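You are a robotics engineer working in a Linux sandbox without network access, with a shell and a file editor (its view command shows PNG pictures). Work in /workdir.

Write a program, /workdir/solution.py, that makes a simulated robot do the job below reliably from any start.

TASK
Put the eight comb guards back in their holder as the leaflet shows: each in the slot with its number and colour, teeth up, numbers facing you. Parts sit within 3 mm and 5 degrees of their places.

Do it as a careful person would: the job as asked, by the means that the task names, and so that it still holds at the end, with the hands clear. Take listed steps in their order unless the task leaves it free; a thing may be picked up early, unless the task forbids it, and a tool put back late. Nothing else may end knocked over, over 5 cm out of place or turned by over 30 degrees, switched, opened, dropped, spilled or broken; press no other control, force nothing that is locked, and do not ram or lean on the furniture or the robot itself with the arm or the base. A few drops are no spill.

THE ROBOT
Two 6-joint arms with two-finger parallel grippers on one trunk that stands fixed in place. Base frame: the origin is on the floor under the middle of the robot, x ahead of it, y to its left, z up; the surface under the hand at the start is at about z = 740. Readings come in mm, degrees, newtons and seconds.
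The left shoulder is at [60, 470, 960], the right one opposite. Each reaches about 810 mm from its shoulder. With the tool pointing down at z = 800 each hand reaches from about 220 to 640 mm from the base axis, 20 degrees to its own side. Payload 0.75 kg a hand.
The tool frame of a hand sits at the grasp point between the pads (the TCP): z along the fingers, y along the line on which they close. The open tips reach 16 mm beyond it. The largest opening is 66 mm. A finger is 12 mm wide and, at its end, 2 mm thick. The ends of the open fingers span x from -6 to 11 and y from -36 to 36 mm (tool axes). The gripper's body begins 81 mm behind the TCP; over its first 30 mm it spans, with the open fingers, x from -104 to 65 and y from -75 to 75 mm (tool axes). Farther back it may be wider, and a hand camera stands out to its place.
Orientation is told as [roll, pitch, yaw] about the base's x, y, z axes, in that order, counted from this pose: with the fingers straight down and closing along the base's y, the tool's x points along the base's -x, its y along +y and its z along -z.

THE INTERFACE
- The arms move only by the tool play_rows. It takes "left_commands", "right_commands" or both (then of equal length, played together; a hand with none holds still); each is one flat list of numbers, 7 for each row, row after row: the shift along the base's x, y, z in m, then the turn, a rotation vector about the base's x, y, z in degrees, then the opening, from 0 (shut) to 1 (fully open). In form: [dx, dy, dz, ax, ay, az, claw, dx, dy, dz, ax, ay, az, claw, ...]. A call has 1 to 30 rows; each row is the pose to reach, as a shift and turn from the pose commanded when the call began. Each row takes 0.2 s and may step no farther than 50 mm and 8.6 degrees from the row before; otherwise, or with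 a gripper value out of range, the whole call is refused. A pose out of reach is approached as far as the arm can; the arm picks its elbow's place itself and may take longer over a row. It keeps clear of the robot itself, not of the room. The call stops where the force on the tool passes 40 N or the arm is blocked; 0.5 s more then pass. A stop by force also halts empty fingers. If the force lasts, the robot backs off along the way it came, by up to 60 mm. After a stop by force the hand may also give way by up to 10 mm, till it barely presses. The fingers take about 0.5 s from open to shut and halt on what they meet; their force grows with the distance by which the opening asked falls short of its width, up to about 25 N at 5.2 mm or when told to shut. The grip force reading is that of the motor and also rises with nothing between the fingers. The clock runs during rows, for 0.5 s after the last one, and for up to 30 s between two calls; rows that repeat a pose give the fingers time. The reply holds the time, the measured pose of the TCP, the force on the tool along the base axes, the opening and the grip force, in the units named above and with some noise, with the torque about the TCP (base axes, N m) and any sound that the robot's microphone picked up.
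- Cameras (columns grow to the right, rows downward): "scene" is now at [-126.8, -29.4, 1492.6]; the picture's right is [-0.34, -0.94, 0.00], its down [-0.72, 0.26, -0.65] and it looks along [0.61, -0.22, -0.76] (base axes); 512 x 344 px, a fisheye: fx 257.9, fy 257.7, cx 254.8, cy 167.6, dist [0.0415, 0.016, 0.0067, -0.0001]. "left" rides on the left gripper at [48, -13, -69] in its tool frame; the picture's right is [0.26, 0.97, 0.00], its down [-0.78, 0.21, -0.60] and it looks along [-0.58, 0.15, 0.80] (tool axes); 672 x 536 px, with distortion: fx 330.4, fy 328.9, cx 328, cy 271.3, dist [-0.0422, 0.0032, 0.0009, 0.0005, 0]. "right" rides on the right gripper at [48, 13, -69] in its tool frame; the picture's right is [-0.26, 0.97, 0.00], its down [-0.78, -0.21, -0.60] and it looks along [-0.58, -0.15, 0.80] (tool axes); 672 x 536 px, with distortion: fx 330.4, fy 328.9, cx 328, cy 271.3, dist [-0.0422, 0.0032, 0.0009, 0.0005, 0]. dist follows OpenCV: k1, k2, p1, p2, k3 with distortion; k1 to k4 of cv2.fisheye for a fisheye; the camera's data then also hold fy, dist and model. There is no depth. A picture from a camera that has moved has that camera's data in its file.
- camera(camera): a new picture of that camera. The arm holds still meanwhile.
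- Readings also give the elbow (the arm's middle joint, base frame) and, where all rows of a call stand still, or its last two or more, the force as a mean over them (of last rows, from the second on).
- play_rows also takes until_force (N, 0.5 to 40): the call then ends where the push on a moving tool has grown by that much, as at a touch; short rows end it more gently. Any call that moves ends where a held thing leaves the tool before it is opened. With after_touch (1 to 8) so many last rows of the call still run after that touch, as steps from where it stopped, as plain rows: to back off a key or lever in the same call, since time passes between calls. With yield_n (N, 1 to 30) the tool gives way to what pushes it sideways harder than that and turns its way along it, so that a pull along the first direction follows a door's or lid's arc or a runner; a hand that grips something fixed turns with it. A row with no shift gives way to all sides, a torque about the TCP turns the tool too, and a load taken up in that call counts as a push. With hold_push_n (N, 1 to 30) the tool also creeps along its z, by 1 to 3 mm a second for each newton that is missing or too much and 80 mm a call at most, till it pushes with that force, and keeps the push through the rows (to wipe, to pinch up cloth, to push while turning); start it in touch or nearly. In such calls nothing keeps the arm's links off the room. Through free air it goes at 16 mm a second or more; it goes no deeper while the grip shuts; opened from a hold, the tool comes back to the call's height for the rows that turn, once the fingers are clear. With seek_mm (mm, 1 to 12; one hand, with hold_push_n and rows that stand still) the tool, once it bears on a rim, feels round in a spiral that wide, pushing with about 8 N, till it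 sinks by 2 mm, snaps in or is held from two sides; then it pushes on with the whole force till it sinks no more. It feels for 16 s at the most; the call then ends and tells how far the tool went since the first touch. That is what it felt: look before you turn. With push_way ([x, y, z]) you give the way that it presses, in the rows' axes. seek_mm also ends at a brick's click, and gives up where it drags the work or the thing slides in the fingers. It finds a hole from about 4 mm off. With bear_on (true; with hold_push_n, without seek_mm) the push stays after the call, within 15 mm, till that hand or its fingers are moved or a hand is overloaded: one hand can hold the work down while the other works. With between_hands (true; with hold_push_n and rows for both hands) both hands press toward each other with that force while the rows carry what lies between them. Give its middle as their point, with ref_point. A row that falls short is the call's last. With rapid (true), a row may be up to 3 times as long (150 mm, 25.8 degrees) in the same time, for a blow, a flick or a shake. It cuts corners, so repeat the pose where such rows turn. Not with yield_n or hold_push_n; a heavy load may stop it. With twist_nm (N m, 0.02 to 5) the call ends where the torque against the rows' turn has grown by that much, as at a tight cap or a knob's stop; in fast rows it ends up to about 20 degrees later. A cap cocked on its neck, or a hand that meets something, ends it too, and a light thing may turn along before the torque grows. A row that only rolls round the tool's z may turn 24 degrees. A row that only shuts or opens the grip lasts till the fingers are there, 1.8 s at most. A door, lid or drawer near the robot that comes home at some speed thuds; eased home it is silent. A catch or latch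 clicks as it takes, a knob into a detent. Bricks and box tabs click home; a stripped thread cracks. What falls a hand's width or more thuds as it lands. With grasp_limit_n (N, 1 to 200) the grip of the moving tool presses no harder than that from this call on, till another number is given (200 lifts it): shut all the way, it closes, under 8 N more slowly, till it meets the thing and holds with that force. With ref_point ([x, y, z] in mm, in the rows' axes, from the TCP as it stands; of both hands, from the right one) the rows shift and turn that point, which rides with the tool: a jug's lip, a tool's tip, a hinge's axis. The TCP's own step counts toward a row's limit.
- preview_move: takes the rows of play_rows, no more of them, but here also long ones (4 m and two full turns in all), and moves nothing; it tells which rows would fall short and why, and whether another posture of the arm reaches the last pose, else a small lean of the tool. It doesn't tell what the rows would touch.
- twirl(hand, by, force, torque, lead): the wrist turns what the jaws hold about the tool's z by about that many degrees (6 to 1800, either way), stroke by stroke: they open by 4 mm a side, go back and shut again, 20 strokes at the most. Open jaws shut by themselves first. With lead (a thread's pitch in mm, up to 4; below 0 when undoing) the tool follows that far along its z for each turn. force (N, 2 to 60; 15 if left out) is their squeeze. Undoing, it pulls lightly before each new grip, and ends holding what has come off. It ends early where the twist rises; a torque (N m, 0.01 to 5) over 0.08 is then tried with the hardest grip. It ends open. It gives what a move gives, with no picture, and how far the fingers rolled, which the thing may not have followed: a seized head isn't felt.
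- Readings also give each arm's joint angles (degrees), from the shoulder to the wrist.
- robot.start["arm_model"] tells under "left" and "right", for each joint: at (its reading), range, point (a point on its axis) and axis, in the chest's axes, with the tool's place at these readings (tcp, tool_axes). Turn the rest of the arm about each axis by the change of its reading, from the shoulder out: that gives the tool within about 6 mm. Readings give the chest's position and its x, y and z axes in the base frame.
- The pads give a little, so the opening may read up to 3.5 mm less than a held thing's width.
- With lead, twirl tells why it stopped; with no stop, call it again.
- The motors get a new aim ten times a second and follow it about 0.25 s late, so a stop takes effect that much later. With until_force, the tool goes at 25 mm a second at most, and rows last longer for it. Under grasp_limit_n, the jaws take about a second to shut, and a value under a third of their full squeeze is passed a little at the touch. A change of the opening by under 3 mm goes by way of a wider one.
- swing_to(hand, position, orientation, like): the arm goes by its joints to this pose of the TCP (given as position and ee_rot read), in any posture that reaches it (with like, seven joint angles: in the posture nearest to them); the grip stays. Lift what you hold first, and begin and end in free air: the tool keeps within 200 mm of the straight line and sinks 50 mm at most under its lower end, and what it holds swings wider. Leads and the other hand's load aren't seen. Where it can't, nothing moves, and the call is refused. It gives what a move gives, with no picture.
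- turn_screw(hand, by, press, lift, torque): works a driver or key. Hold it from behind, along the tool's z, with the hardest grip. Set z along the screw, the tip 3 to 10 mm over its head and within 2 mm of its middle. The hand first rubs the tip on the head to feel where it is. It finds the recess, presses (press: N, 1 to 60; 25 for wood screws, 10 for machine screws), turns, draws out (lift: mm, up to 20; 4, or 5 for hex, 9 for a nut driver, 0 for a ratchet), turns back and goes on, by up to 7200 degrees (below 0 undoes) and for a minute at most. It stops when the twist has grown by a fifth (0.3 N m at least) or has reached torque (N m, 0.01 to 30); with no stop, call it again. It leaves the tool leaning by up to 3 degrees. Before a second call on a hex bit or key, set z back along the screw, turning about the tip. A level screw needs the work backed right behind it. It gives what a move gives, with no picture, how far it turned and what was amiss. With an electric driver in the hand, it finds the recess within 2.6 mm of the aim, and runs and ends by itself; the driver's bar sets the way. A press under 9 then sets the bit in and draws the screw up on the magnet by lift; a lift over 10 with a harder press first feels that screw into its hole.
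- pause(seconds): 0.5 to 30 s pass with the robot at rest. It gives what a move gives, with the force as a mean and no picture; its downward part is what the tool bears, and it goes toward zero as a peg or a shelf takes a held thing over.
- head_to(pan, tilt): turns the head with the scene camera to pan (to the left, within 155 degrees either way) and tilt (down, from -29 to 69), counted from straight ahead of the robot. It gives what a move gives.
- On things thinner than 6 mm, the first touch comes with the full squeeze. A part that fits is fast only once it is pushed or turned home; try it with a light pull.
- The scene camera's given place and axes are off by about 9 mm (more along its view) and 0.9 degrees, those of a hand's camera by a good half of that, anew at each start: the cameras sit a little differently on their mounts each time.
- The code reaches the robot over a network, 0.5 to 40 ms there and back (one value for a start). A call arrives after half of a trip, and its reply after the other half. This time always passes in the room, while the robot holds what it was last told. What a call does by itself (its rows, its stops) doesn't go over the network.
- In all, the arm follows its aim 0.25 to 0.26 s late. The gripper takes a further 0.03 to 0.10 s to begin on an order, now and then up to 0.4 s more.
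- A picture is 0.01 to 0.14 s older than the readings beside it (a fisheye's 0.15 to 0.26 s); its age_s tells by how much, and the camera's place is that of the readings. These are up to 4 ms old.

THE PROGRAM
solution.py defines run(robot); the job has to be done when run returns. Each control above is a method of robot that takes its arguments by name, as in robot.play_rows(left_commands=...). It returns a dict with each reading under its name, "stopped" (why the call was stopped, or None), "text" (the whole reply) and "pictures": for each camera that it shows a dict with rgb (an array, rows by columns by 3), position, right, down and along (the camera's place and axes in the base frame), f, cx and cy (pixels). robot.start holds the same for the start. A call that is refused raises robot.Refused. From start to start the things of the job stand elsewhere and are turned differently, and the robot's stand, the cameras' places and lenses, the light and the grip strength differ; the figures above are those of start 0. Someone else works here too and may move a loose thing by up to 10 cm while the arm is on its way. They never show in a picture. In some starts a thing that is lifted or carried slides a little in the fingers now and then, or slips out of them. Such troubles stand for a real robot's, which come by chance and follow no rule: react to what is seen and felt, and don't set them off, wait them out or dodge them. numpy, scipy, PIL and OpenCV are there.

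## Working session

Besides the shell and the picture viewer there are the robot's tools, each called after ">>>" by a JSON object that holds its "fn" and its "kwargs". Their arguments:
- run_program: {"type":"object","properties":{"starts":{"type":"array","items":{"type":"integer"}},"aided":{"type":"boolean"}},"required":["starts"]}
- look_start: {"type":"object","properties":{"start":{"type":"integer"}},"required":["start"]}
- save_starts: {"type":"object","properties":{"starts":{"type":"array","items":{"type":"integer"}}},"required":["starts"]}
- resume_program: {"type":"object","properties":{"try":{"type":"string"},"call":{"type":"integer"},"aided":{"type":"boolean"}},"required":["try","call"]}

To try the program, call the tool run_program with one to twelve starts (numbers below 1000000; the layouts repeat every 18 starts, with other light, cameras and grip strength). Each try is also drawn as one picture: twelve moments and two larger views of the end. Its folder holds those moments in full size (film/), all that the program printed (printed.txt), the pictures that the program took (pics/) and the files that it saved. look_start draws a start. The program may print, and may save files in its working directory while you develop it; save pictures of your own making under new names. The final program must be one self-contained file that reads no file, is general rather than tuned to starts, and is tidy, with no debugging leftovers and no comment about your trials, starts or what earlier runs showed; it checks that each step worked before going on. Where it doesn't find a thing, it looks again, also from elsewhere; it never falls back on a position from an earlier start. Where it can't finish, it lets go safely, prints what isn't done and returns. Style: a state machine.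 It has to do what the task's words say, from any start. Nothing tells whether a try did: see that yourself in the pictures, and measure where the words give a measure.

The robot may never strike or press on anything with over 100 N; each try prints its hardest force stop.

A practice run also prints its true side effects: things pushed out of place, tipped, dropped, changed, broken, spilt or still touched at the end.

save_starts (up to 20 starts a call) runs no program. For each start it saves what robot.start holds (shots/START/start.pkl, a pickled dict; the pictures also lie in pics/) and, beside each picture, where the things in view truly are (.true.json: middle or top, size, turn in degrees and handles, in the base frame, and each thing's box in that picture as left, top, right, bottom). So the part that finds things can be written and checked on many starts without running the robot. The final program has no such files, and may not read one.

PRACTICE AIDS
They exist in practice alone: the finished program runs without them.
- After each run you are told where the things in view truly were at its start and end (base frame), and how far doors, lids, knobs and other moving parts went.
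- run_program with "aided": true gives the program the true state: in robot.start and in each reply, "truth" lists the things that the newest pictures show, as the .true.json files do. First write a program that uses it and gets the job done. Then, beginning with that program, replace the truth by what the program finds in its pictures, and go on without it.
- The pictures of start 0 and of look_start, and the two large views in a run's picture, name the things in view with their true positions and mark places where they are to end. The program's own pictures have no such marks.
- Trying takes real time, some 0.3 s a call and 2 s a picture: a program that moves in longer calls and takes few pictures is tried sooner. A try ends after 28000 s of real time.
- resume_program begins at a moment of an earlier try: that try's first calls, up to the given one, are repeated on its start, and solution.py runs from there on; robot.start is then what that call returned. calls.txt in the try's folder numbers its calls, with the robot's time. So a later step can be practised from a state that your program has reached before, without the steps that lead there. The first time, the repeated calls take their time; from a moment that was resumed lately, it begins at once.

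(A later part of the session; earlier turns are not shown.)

View /workdir/tmp/scenes0.png

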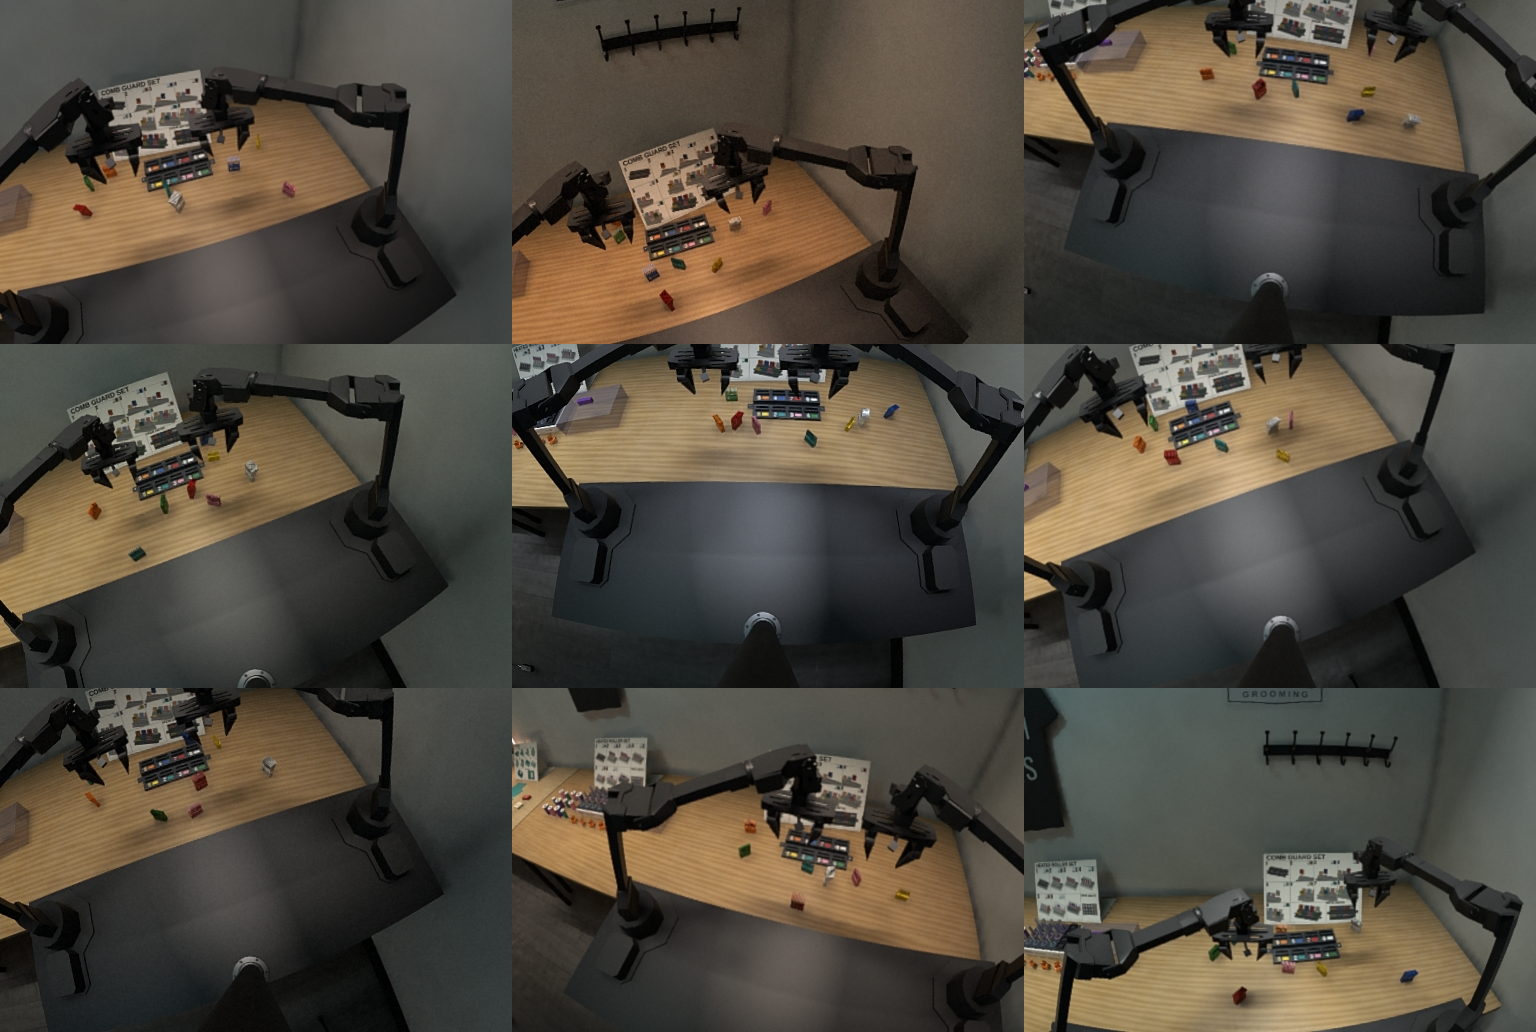

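View /workdir/tmp/scenes1.png

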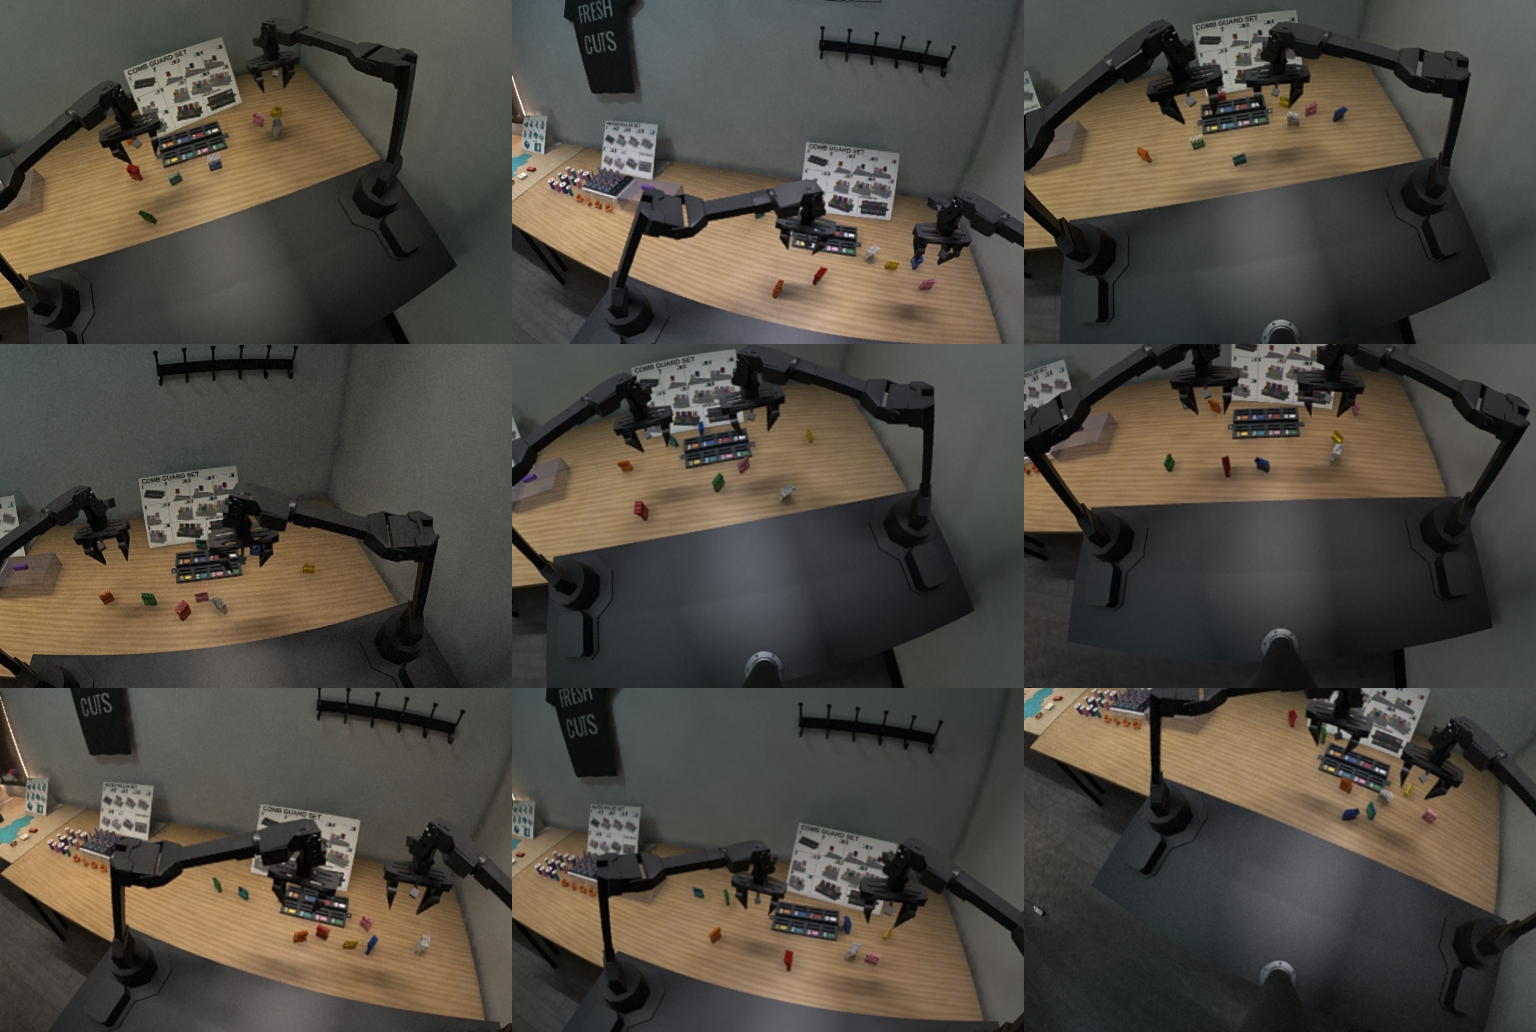

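```bash
cd /workdir && cat > solution.py <<'E'
import numpy as np, pickle, json
from scipy.spatial.transform import Rotation as Rot
R0=np.diag([-1.,1.,-1.])
def ee(r): return Rot.from_euler('xyz',r,degrees=True).as_matrix()@R0
def run(robot):
    s=robot.start
    print(json.dumps(s.get('truth')))
    log=[]
    def show(r):
        print(r['text']); log.append(r)
    show(robot.swing_to(hand='right',position=[330,-330,1000],orientation=[0,0,0]))
    for pos,ori in [([480,80,900],[0,0,0]),([520,60,830],[0,0,0]),([500,60,900],[0,-30,0]),([540,60,930],[0,-50,0]),([520,40,880],[0,25,0]),([430,60,860],[0,0,0]),([385,53,850],[0,0,54]),([385,53,830],[0,0,-36]),([385,53,830],[0,0,-126])]:
        try:
            show(robot.swing_to(hand='left',position=pos,orientation=ori))
            show(robot.camera(camera='left'))
        except robot.Refused as e: print('refused',e)
    show(robot.head_to(pan=0,tilt=50))
    show(robot.camera(camera='scene'))
    print([k for k in log[-1]], dir(robot))
    pickle.dump(log,open('log.pkl','wb'))
E
```

```text
(no output)
```

>>> {"fn": "run_program", "kwargs": {"starts": [0], "aided": true}}

```text
start 0: the program ran to its end; ended at 14 s after 19 calls; force stops 0; side effects: none; picture: runs/003_start0/film.png
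truly, at the start (base frame, mm): yellow comb guard middle [574.0, -305.0, 766.0], turned -16.0 degrees; teal comb guard middle [456.0, 78.0, 767.0], turned 6.0 degrees; pink comb guard middle [314.0, -321.0, 768.0], turned -149.0 degrees; green comb guard middle [582.0, 391.0, 769.0], turned 17.0 degrees; orange comb guard middle [620.0, 301.0, 770.0], turned -90.0 degrees; blue comb guard middle [488.0, -177.0, 771.0], turned -101.0 degrees; red comb guard middle [455.0, 407.0, 772.0], turned 67.0 degrees; white comb guard middle [385.0, 53.0, 773.0], turned -36.0 degrees
truly, at the end (base frame, mm): yellow comb guard middle [574.0, -305.0, 766.0], turned -16.0 degrees; teal comb guard middle [456.0, 78.0, 767.0], turned 6.0 degrees; pink comb guard middle [314.0, -321.0, 768.0], turned -149.0 degrees; blue comb guard middle [488.0, -177.0, 771.0], turned -101.0 degrees; red comb guard middle [455.0, 407.0, 772.0], turned 67.0 degrees; white comb guard middle [385.0, 53.0, 773.0], turned -36.0 degrees; comb guard leaflet middle [768.0, 72.0, 873.0], turned -95.0 degrees
ft_ft_torque: [0.27, 0.3, 0.04]
left_width: 66.0
left_grasp_force: 0.1
left_joint angles: [52.0, 44.6, 0.0, 67.9, 0.0, 69.0, 16.5]
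left_elbow: [215.9, 270.9, 1131.9]
right_position: [329.6, -330.2, 990.6]
right_ee_rot: [-0.9, 1.7, 0.1]
right_contact_force: [7.1, 4.7, -0.4]
right_ft_torque: [-0.13, 0.12, -0.04]
right_width: 66.0
right_grasp_force: 0.2
right_joint angles: [27.4, -7.5, 0.0, 112.0, 0.0, 77.5, 27.3]
right_elbow: [78.0, -460.9, 1265.1]
chest position: [-0.2, 0.0, 960.0]
chest axes: [[1.0, 0.0, 0.0], [0.0, 1.0, 0.0], [0.0, 0.0, 1.0]]
head pan, tilt: [-20.1, 49.8]
taken
t: 12.6
left_position: [382.8, 56.1, 817.4]
left_ee_rot: [-1.4, 0.3, -125.7]
left_contact_force: [4.3, -5.5, -0.1]
left_ft_torque: [0.0, -0.14, -0.03]
left_width: 66.0
left_grasp_force: 0.0
left_joint angles: [52.0, 44.6, 0.0, 67.9, 0.1, 69.0, -73.7]
left_elbow: [215.9, 270.9, 1131.9]
right_position: [329.6, -330.2, 990.6]
right_ee_rot: [-0.9, 1.7, 0.1]
right_contact_force: [7.8, 4.8, -0.5]
right_ft_torque: [-0.16, 0.16, 0.02]
right_width: 66.0
right_grasp_force: 0.1
right_joint angles: [27.4, -7.5, 0.0, 112.0, 0.0, 77.5, 27.3]
right_elbow: [78.0, -460.9, 1265.1]
chest position: [-0.2, 0.0, 960.0]
chest axes: [[1.0, 0.0, 0.0], [0.0, 1.0, 0.0], [0.0, 0.0, 1.0]]
head pan, tilt: [-20.1, 49.8]
taken
t: 13.9
left_position: [382.7, 56.2, 817.3]
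left_ee_rot: [-1.5, 0.3, -126.0]
left_contact_force: [1.4, -2.4, 0.6]
left_ft_torque: [-0.15, 0.03, 0.06]
left_width: 66.0
left_grasp_force: 0.1
left_joint angles: [52.0, 44.6, 0.0, 68.0, 0.1, 69.0, -74.1]
left_elbow: [215.9, 270.9, 1131.9]
right_position: [329.4, -330.6, 990.7]
right_ee_rot: [-0.9, 1.7, 0.1]
right_contact_force: [5.9, 3.7, -1.1]
right_ft_torque: [-0.15, 0.1, -0.01]
right_width: 66.0
right_grasp_force: 0.2
right_joint angles: [27.4, -7.6, 0.0, 112.0, 0.0, 77.5, 27.3]
right_elbow: [77.0, -461.1, 1265.1]
chest position: [-0.2, 0.0, 960.0]
chest axes: [[1.0, 0.0, 0.0], [0.0, 1.0, 0.0], [0.0, 0.0, 1.0]]
head pan, tilt: [0.1, 50.0]
taken
['stopped', 'text', 'taken', 'truth', 'pictures'] ['Refused', '__class__', '__delattr__', '__dict__', '__dir__', '__doc__', '__eq__', '__firstlineno__', '__format__', '__ge__', '__getattr__', '__getattribute__', '__getstate__', '__gt__', '__hash__', '__init__', '__init_subclass__', '__le__', '__lt__', '__module__', '__ne__', '__new__', '__reduce__', '__reduce_ex__', '__repr__', '__setattr__', '__sizeof__', '__static_attributes__', '__str__', '__subclasshook__', '__weakref__', '_answer', '_n', 'start']
```

```bash
cd /workdir && ls runs/003_start0 runs/003_start0/pics runs/003_start0/film; cat runs/003_start0/calls.txt; grep -E "^t:|left_position|left_ee|left_contact|refused" runs/003_start0/printed.txt
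```

```text
runs/003_start0:
calls.txt
film
film.png
log.pkl
pics
printed.txt
solution.py

runs/003_start0/film:
00_0s.png
01_0s.png
02_6s.png
03_6s.png
04_6s.png
05_11s.png
06_11s.png
07_14s.png
08_14s.png
09_14s.png
10_14s.png
11_14s.png

runs/003_start0/pics:
000_left.json
000_left.png
000_right.json
000_right.png
000_scene.json
000_scene.png
003_left.json
003_left.png
006_left.json
006_left.png
009_left.json
009_left.png
012_left.json
012_left.png
014_left.json
014_left.png
017_left.json
017_left.png
019_left.json
019_left.png
021_scene.json
021_scene.png
1 1.5 s swing_to
2 3.0 s swing_to
3 3.0 s camera
4 4.4 s swing_to
5 4.4 s camera
6 5.6 s swing_to
7 5.6 s camera
8 7.4 s swing_to
9 7.4 s camera
10 8.8 s swing_to
11 8.9 s camera
12 10.8 s swing_to
13 10.8 s camera
14 12.6 s swing_to
15 12.6 s camera
16 13.9 s head_to
17 13.9 s camera
t: 1.5
left_position: [263.2, 123.9, 1093.6]
left_ee_rot: [0.6, 0.1, 0.0]
left_contact_force: [2.2, -2.2, 2.3]
t: 3.0
left_position: [476.1, 81.9, 892.5]
left_ee_rot: [1.1, 1.0, 0.0]
left_contact_force: [-20.2, 17.5, -1.8]
refused it found no way there; nothing moved
t: 4.4
left_position: [497.7, 64.3, 868.3]
left_ee_rot: [2.5, -27.5, -0.8]
left_contact_force: [15.9, -19.3, -2.7]
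t: 5.6
left_position: [539.2, 64.0, 896.9]
left_ee_rot: [3.4, -47.5, -2.2]
left_contact_force: [14.5, -18.0, -4.0]
refused it found no way there; nothing moved
t: 7.4
left_position: [427.2, 62.1, 853.0]
left_ee_rot: [0.8, 0.4, -0.2]
left_contact_force: [-15.8, 16.7, -0.8]
t: 8.8
left_position: [382.7, 58.9, 824.0]
left_ee_rot: [2.8, -0.9, 53.9]
left_contact_force: [14.6, -18.3, -3.7]
t: 10.8
left_position: [383.5, 56.3, 817.7]
left_ee_rot: [0.5, 1.3, -35.4]
left_contact_force: [7.6, -9.4, 1.2]
t: 12.6
left_position: [382.8, 56.1, 817.4]
left_ee_rot: [-1.4, 0.3, -125.7]
left_contact_force: [4.3, -5.5, -0.1]
t: 13.9
left_position: [382.7, 56.2, 817.3]
left_ee_rot: [-1.5, 0.3, -126.0]
left_contact_force: [1.4, -2.4, 0.6]
```

View /workdir/runs/003_start0/film.png

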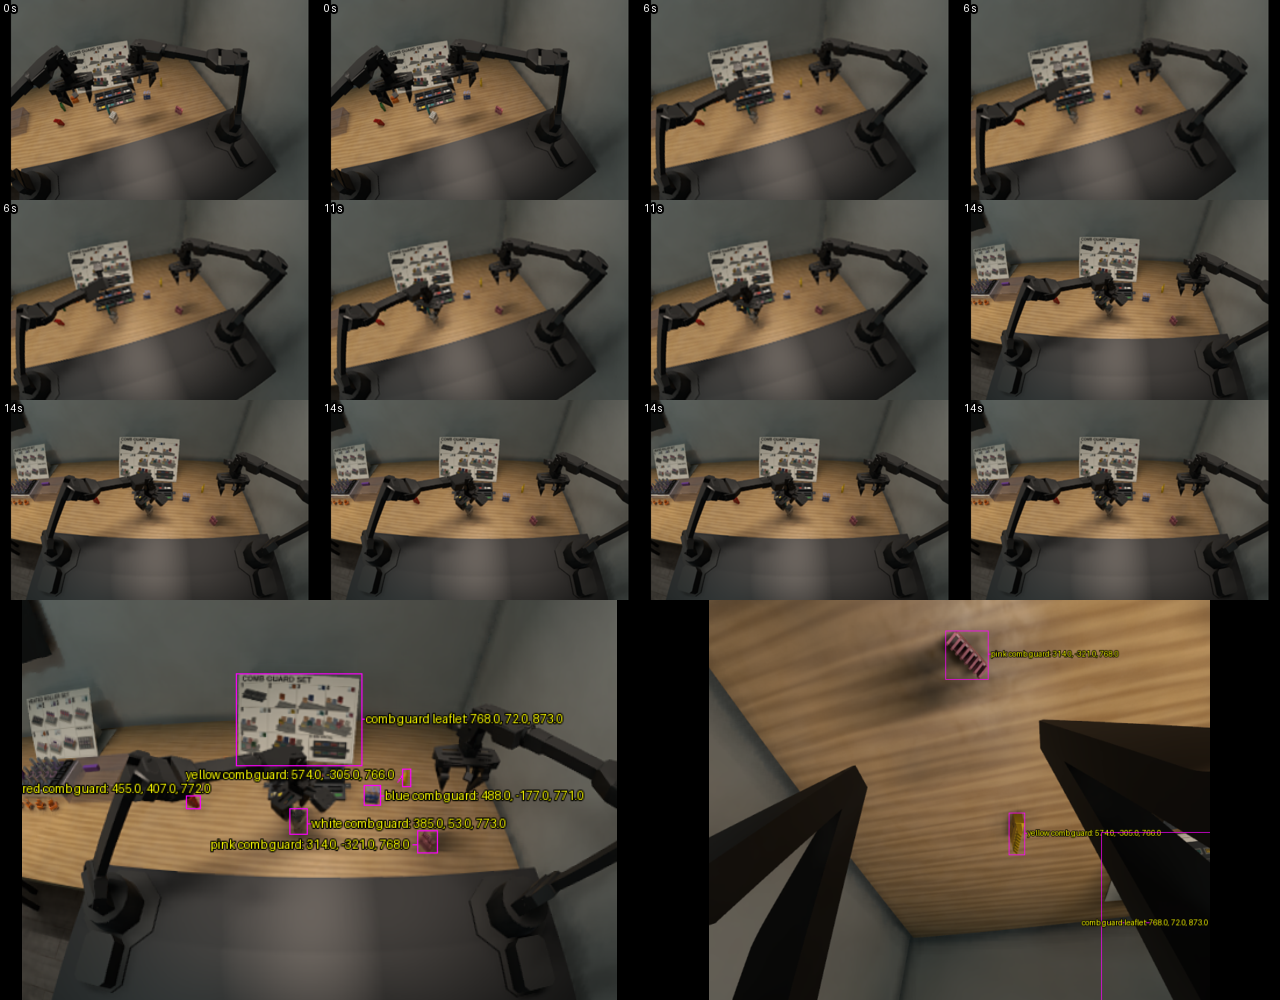

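View /workdir/runs/003_start0/pics/003_left.png

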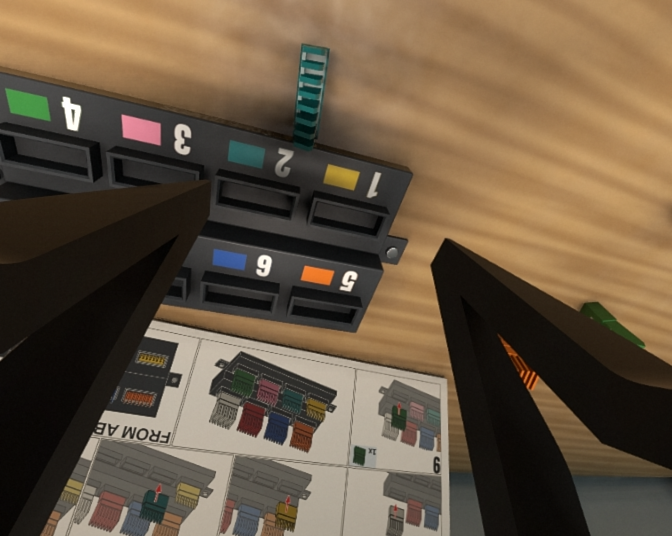

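View /workdir/runs/003_start0/pics/006_left.png

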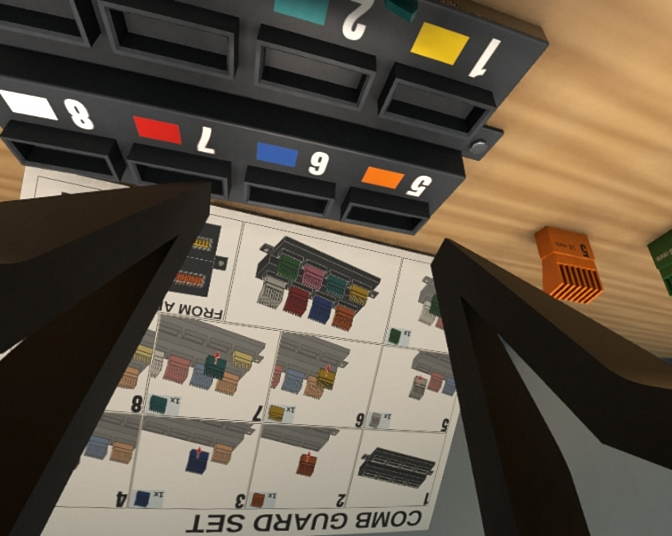

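View /workdir/runs/003_start0/pics/009_left.png

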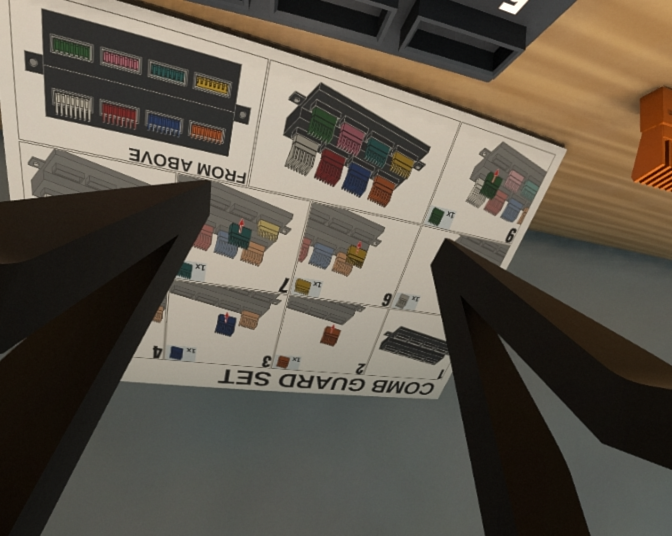

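View /workdir/runs/003_start0/pics/012_left.png

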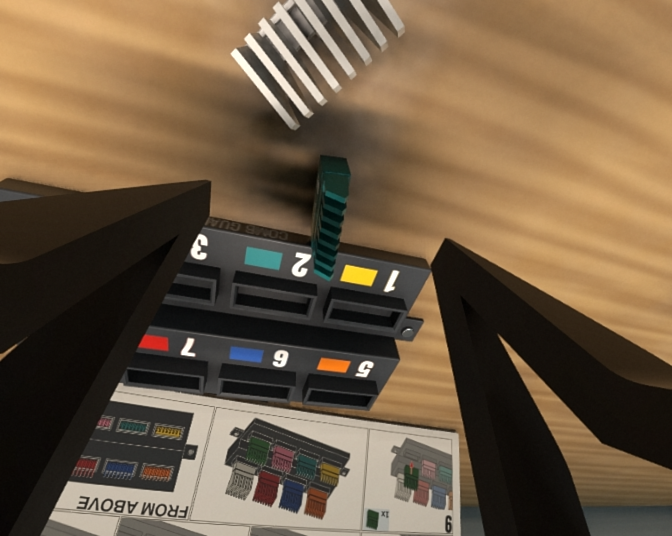

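View /workdir/runs/003_start0/pics/014_left.png

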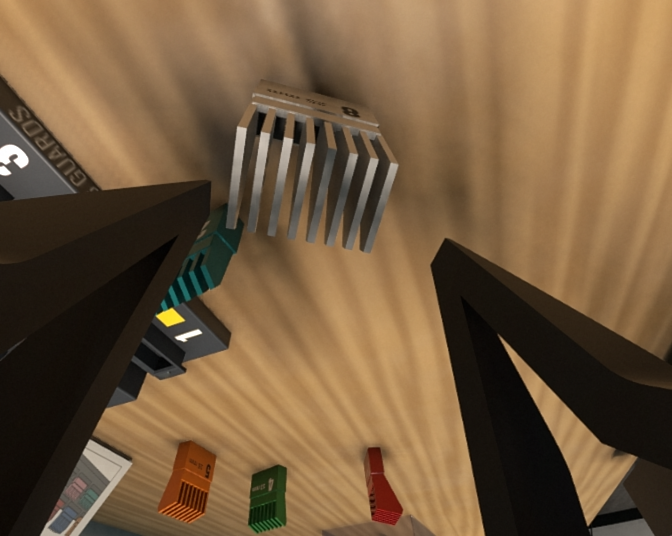

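View /workdir/runs/003_start0/pics/017_left.png

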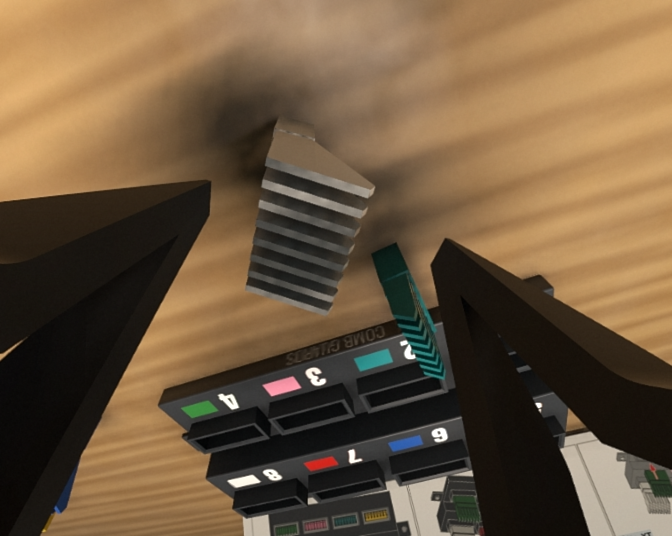

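View /workdir/runs/003_start0/pics/019_left.png

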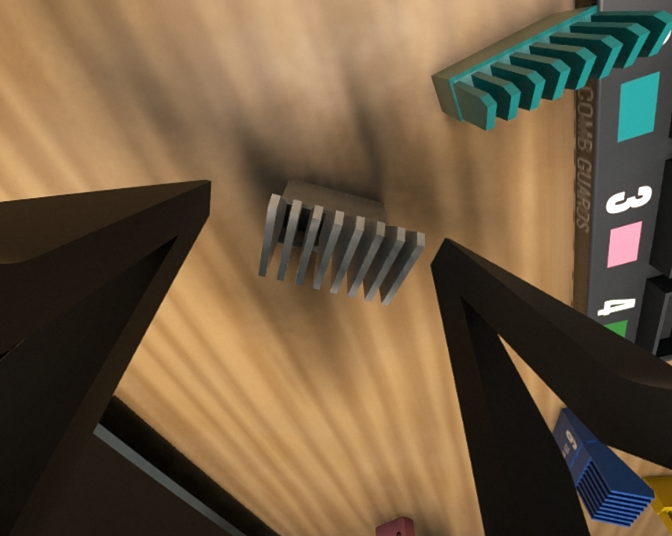

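```bash
cd /workdir && cat > tmp/a.py <<'E'
import cv2,numpy as np
a=cv2.imread('runs/003_start0/pics/006_left.png')[::-1,::-1]
b=cv2.imread('runs/003_start0/pics/009_left.png')[::-1,::-1]
cv2.imwrite('tmp/leaf.png',np.vstack([cv2.resize(a[0:350,180:620],None,fx=2.5,fy=2.5,interpolation=cv2.INTER_CUBIC),cv2.resize(b[130:536,100:672],(1100,780),interpolation=cv2.INTER_CUBIC)]))
ims=[cv2.imread(f'shots/{s}/pics/000_left.png')[::-1,::-1] for s in range(18)]
ims=[cv2.resize(i,None,fx=.75,fy=.75,interpolation=cv2.INTER_AREA) for i in ims]
for k in range(2):
    cv2.imwrite(f'tmp/left{k}.png',np.vstack([np.hstack(ims[9*k+3*r:9*k+3*r+3]) for r in range(3)]))
E
python3 tmp/a.py
```

```text
(no output)
```

View /workdir/tmp/leaf.png

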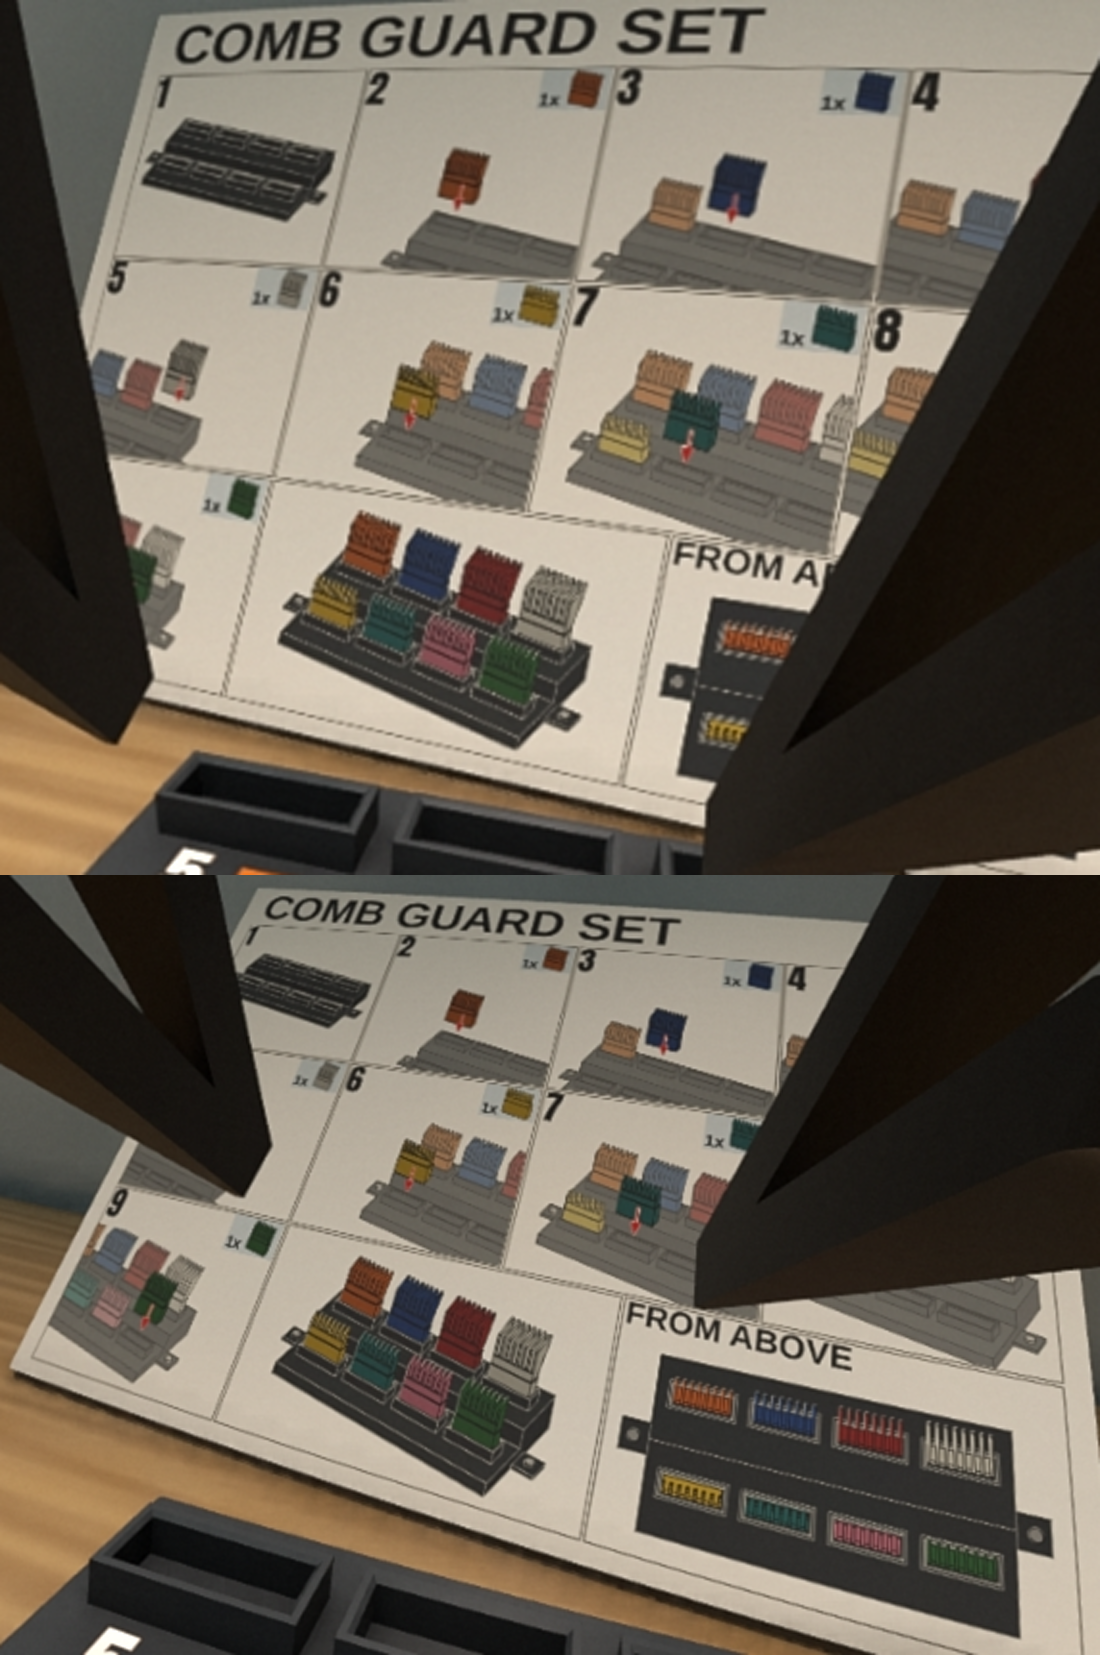

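View /workdir/tmp/left0.png

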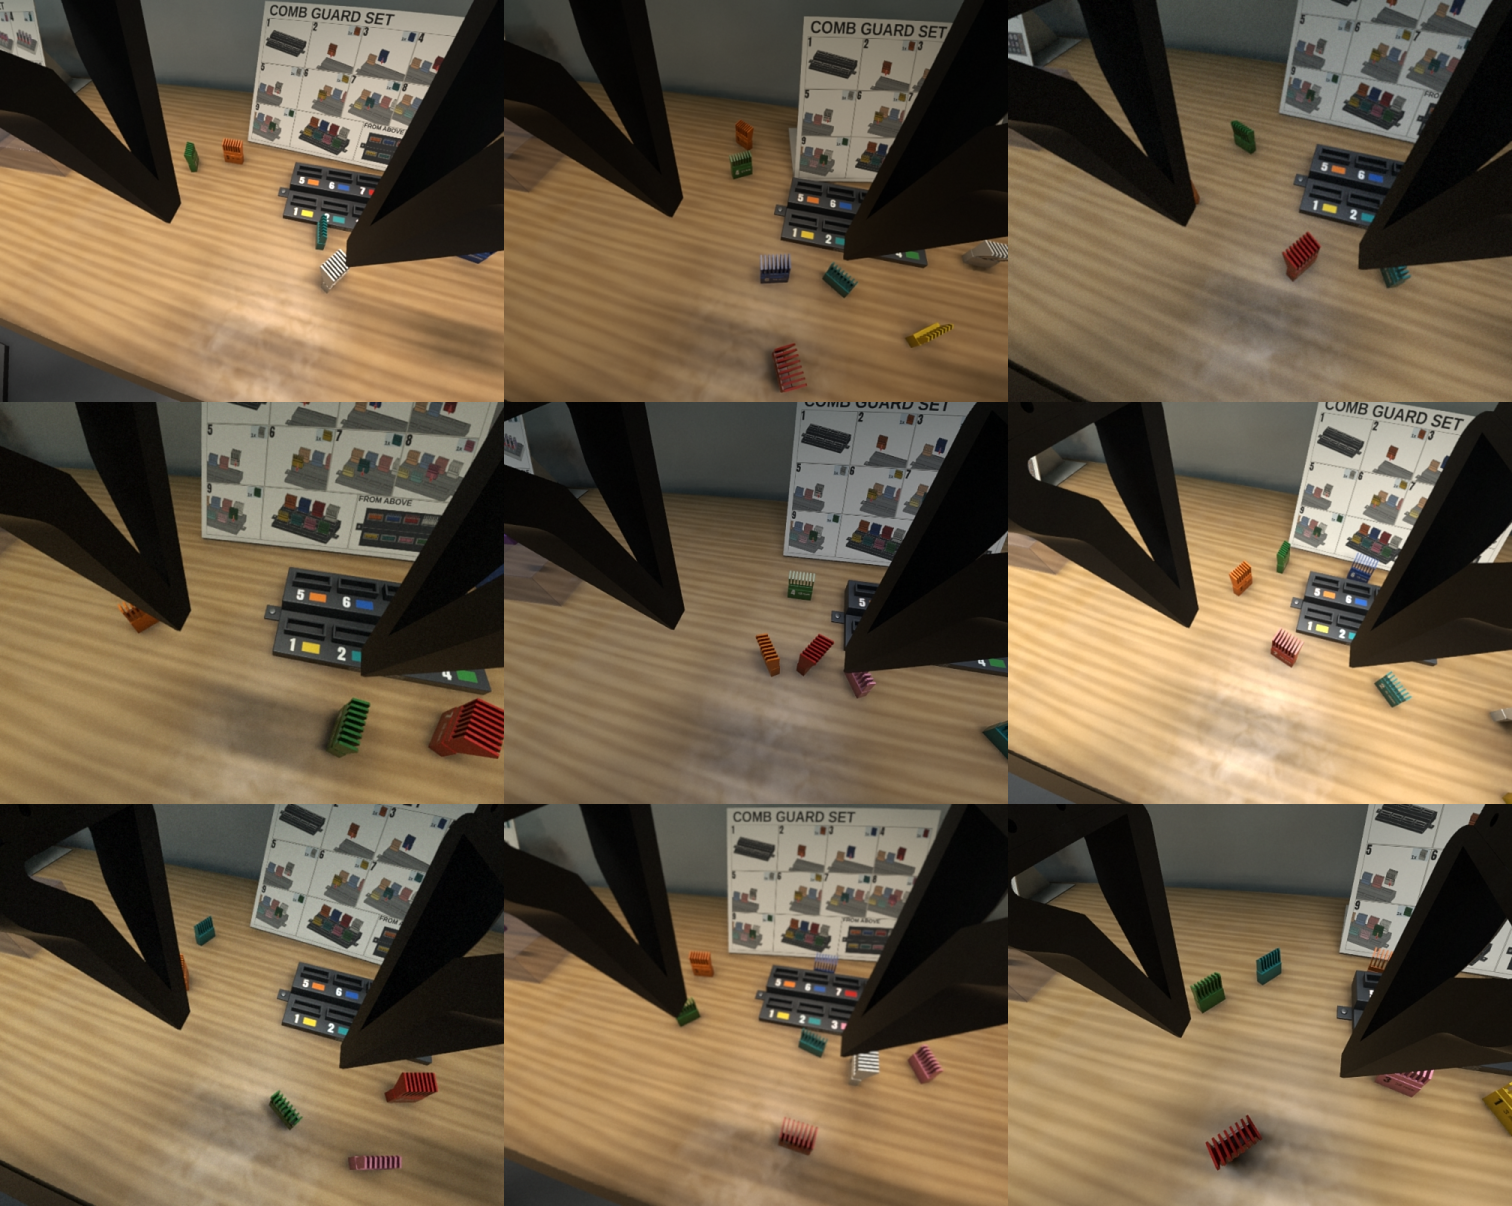

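```bash
cd /workdir && pip list 2>/dev/null | head -50; which gcc g++ cc; mkdir -p dev && cat > dev/kin.py <<'E'
import numpy as np, pickle, json, time
import cv2
from scipy.spatial.transform import Rotation as Rot
R0=np.diag([-1.,1.,-1.])
SIDE={'left':1,'right':-1}
UP=np.hypot(300.,60.); OFF=np.degrees(np.arctan2(60.,300.)); FORE=300.; HAND=199.7
def rx(a):
    c,s=np.cos(np.radians(a)),np.sin(np.radians(a)); return np.array([[1,0,0],[0,c,-s],[0,s,c]])
def ry(a):
    c,s=np.cos(np.radians(a)),np.sin(np.radians(a)); return np.array([[c,0,s],[0,1,0],[-s,0,c]])
def rz(a):
    c,s=np.cos(np.radians(a)),np.sin(np.radians(a)); return np.array([[c,-s,0],[s,c,0],[0,0,1]])
def T(R=np.eye(3),p=(0,0,0)):
    M=np.eye(4); M[:3,:3]=R; M[:3,3]=p; return M
def inv(M): return T(M[:3,:3].T,-M[:3,:3].T@M[:3,3])
def ee(r): return Rot.from_euler('xyz',r,degrees=True).as_matrix()@R0
def rpy(R): return Rot.from_matrix(R@R0).as_euler('xyz',degrees=True)
def pose(p,r): return T(ee(r),p)
def rvec(R): return np.degrees(Rot.from_matrix(R).as_rotvec())
def rmat(v): return Rot.from_rotvec(np.radians(v)).as_matrix()
def frames(hand,q):
    s=SIDE[hand]; S=np.array([60.,470.*s,960.])
    A=rz(-s*q[0]); B=A@ry(q[1]); E=S+B@np.array([60.,0,300.])
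    C=B@ry(q[2]); W=E+C@np.array([0,0,FORE])
    D=C@rz(-s*q[3]); F=D@ry(q[4]); G=F@rz(-s*q[5])
    P=W+G[:,2]*HAND
    return [S,S,E,W,W,W],[np.array([0,0,-s*1.]),A[:,1],A[:,1],-s*C[:,2],D[:,1],-s*F[:,2]],T(G,P)
def fk(hand,q): return frames(hand,q)[2]
def jac(hand,q):
    pts,ax,M=frames(hand,q)
    return np.array([np.r_[np.cross(a,M[:3,3]-p)*np.pi/180,a] for p,a in zip(pts,ax)]).T
def ik(hand,M,near=None):
    s=SIDE[hand]; S=np.array([60.,470.*s,960.])
    W=M[:3,3]-M[:3,2]*HAND-S
    d=np.linalg.norm(W)
    if d>UP+FORE-1e-6: return None
    q0=-s*np.degrees(np.arctan2(W[1],W[0])); r=np.hypot(W[0],W[1])
    bend=np.degrees(np.arccos((d*d-UP*UP-FORE*FORE)/(2*UP*FORE)))
    a=np.degrees(np.arctan2(r,W[2]))-np.degrees(np.arctan2(FORE*np.sin(np.radians(bend)),UP+FORE*np.cos(np.radians(bend))))
    q1=a-OFF; q2=bend+OFF
    L=(rz(-s*q0)@ry(q1+q2)).T@M[:3,:3]
    q4=np.degrees(np.arccos(np.clip(L[2,2],-1,1)))
    q3=-s*np.degrees(np.arctan2(L[1,2],L[0,2])); q5=-s*np.degrees(np.arctan2(L[2,1],-L[2,0]))
    return np.array([q0,q1,q2,q3,q4,q5])
def q6(r,hand): return np.array(r[hand+'_joint angles'])[[0,1,3,4,5,6]]
def meas(r,hand): return pose(r[hand+'_position'],r[hand+'_ee_rot'])
E
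cat > tmp/a.py <<'E'
import sys; sys.path.insert(0,'dev')
from kin import *
np.set_printoptions(precision=2,suppress=True,linewidth=150)
log=pickle.load(open('runs/003_start0/log.pkl','rb'))
for r in log:
    if 'left_position' not in r: continue
    for h in SIDE:
        M=meas(r,h); print(h,q6(r,h),ik(h,M)-q6(r,h),fk(h,q6(r,h))[:3,3]-M[:3,3])
print(log[2].keys(), log[1].keys(), log[2]['text'])
print(log[2]['truth'])
E
python3 tmp/a.py
```

```text
left [59.7  9.3 71.8 -0.2 99.6 59.6] [-0.01 -0.14  0.1  -0.02 -0.08  0.05] [ 0.03 -0.33 -0.51]
right [ 27.6  -7.2 111.6  -0.1  77.6  27.4] [ 0.03 -0.16  0.18 -0.01 -0.06  0.04] [0.72 0.25 0.07]
left [43.  52.4 38.2 -0.1 90.8 43. ] [ 0.05 -0.05  0.13 -0.02 -0.01  0.04] [0.57 0.02 0.22]
right [ 27.5  -7.3 111.8  -0.1  77.6  27.3] [-0.01 -0.05  0.08  0.04 -0.07  0.09] [0.17 0.01 0.11]
left [ 50.1  44.2  62.9 -26.2  59.   60.8] [-0.   -0.1   0.14 -0.02 -0.14  0.07] [ 0.05 -0.02 -0.31]
right [ 27.5  -7.3 111.8   0.   77.6  27.3] [-0.01 -0.09  0.12 -0.06 -0.07  0.09] [0.21 0.41 0.11]
left [ 51.2  43.2  67.6 -51.3  49.6  78.4] [-0.04 -0.11  0.12 -0.07 -0.1   0.  ] [-0.23 -0.31 -0.66]
right [ 27.5  -7.4 111.9   0.   77.6  27.3] [-0.03 -0.    0.03 -0.06 -0.07  0.07] [-0.26  0.27  0.15]
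left [48.1 47.  56.3 -0.2 77.7 47.9] [-0.01 -0.17  0.14 -0.05 -0.1   0.04] [-0.19 -0.12 -0.97]
right [ 27.4  -7.4 111.9   0.   77.5  27.3] [ 0.1  -0.1   0.13 -0.11 -0.06  0.11] [0.49 0.06 0.14]
left [ 51.9  44.6  66.6   0.   71.8 105.7] [ 0.01 -0.08  0.06 -0.11 -0.04  0.17] [-0.23 -0.16 -0.44]
right [ 27.4  -7.4 111.9   0.   77.5  27.3] [ 0.09 -0.11  0.13 -0.11 -0.05  0.1 ] [0.49 0.16 0.04]
left [52.  44.6 67.9  0.  69.  16.5] [ 0.02 -0.17  0.18 -0.12 -0.12  0.15] [-0.09 -0.25 -0.66]
right [ 27.4  -7.5 112.    0.   77.5  27.3] [ 0.02 -0.07  0.07 -0.02 -0.07  0.01] [ 0.12  0.01 -0.03]
left [ 52.   44.6  67.9   0.1  69.  -73.7] [ 0.01 -0.17  0.25  0.01 -0.15 -0.03] [ 0.35 -0.25 -0.36]
right [ 27.4  -7.5 112.    0.   77.5  27.3] [ 0.02 -0.07  0.07 -0.02 -0.07  0.01] [ 0.12  0.01 -0.03]
left [ 52.   44.6  68.    0.1  69.  -74.1] [ 0.   -0.12  0.07  0.03 -0.03  0.06] [ 0.11  0.09 -0.73]
right [ 27.4  -7.6 112.    0.   77.5  27.3] [-0.03 -0.04  0.13 -0.02 -0.06 -0.04] [0.27 0.39 0.4 ]
dict_keys(['stopped', 'text', 'taken', 'truth', 'pictures']) dict_keys(['stopped', 'text', 't', 'left_position', 'left_ee_rot', 'left_contact_force', 'left_ft_torque', 'left_width', 'left_grasp_force', 'left_joint angles', 'left_elbow', 'right_position', 'right_ee_rot', 'right_contact_force', 'right_ft_torque', 'right_width', 'right_grasp_force', 'right_joint angles', 'right_elbow', 'chest position', 'chest axes', 'head pan, tilt', 'truth', 'pictures']) taken
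[{'name': 'yellow comb guard', 'centre': [574.0, -305.0, 766.0], 'size': [44.0, 14.0, 52.0], 'yaw': -16.0, 'tilt': 0, 'foot_top_z': [740.0, 792.0]}, {'name': 'teal comb guard', 'centre': [456.0, 78.0, 767.0], 'size': [44.0, 14.0, 54.0], 'yaw': 6.0, 'tilt': 0, 'foot_top_z': [740.0, 794.0]}, {'name': 'pink comb guard', 'centre': [314.0, -321.0, 768.0], 'size': [44.0, 14.0, 56.0], 'yaw': -149.0, 'tilt': 0, 'foot_top_z': [740.0, 796.0]}, {'name': 'green comb guard', 'centre': [582.0, 391.0, 769.0], 'size': [44.0, 17.0, 58.0], 'yaw': 17.0, 'tilt': 0, 'foot_top_z': [740.0, 798.0]}, {'name': 'orange comb guard', 'centre': [620.0, 301.0, 770.0], 'size': [44.0, 20.0, 60.0], 'yaw': -90.0, 'tilt': 0, 'foot_top_z': [740.0, 800.0]}, {'name': 'blue comb guard', 'centre': [488.0, -177.0, 771.0], 'size': [44.0, 23.0, 62.0], 'yaw': -101.0, 'tilt': 0, 'foot_top_z': [740.0, 802.0]}, {'name': 'red comb guard', 'centre': [455.0, 407.0, 772.0], 'size': [44.0, 26.0, 64.0], 'yaw': 67.0, 'tilt': 0, 'foot_top_z': [740.0, 804.0]}, {'name': 'white comb guard', 'centre': [385.0, 53.0, 773.0], 'size': [44.0, 30.0, 66.0], 'yaw': -36.0, 'tilt': 0, 'foot_top_z': [740.0, 806.0]}, {'name': 'comb guard leaflet', 'centre': [768.0, 72.0, 873.0], 'size': [420.0, 193.0, 265.0], 'yaw': -95.0, 'tilt': 0, 'foot_top_z': [740.0, 1005.0]}]which: no gcc in (/usr/local/sbin:/usr/local/bin:/usr/sbin:/usr/bin:/sbin:/bin)
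which: no g++ in (/usr/local/sbin:/usr/local/bin:/usr/sbin:/usr/bin:/sbin:/bin)
which: no cc in (/usr/local/sbin:/usr/local/bin:/usr/sbin:/usr/bin:/sbin:/bin)
```

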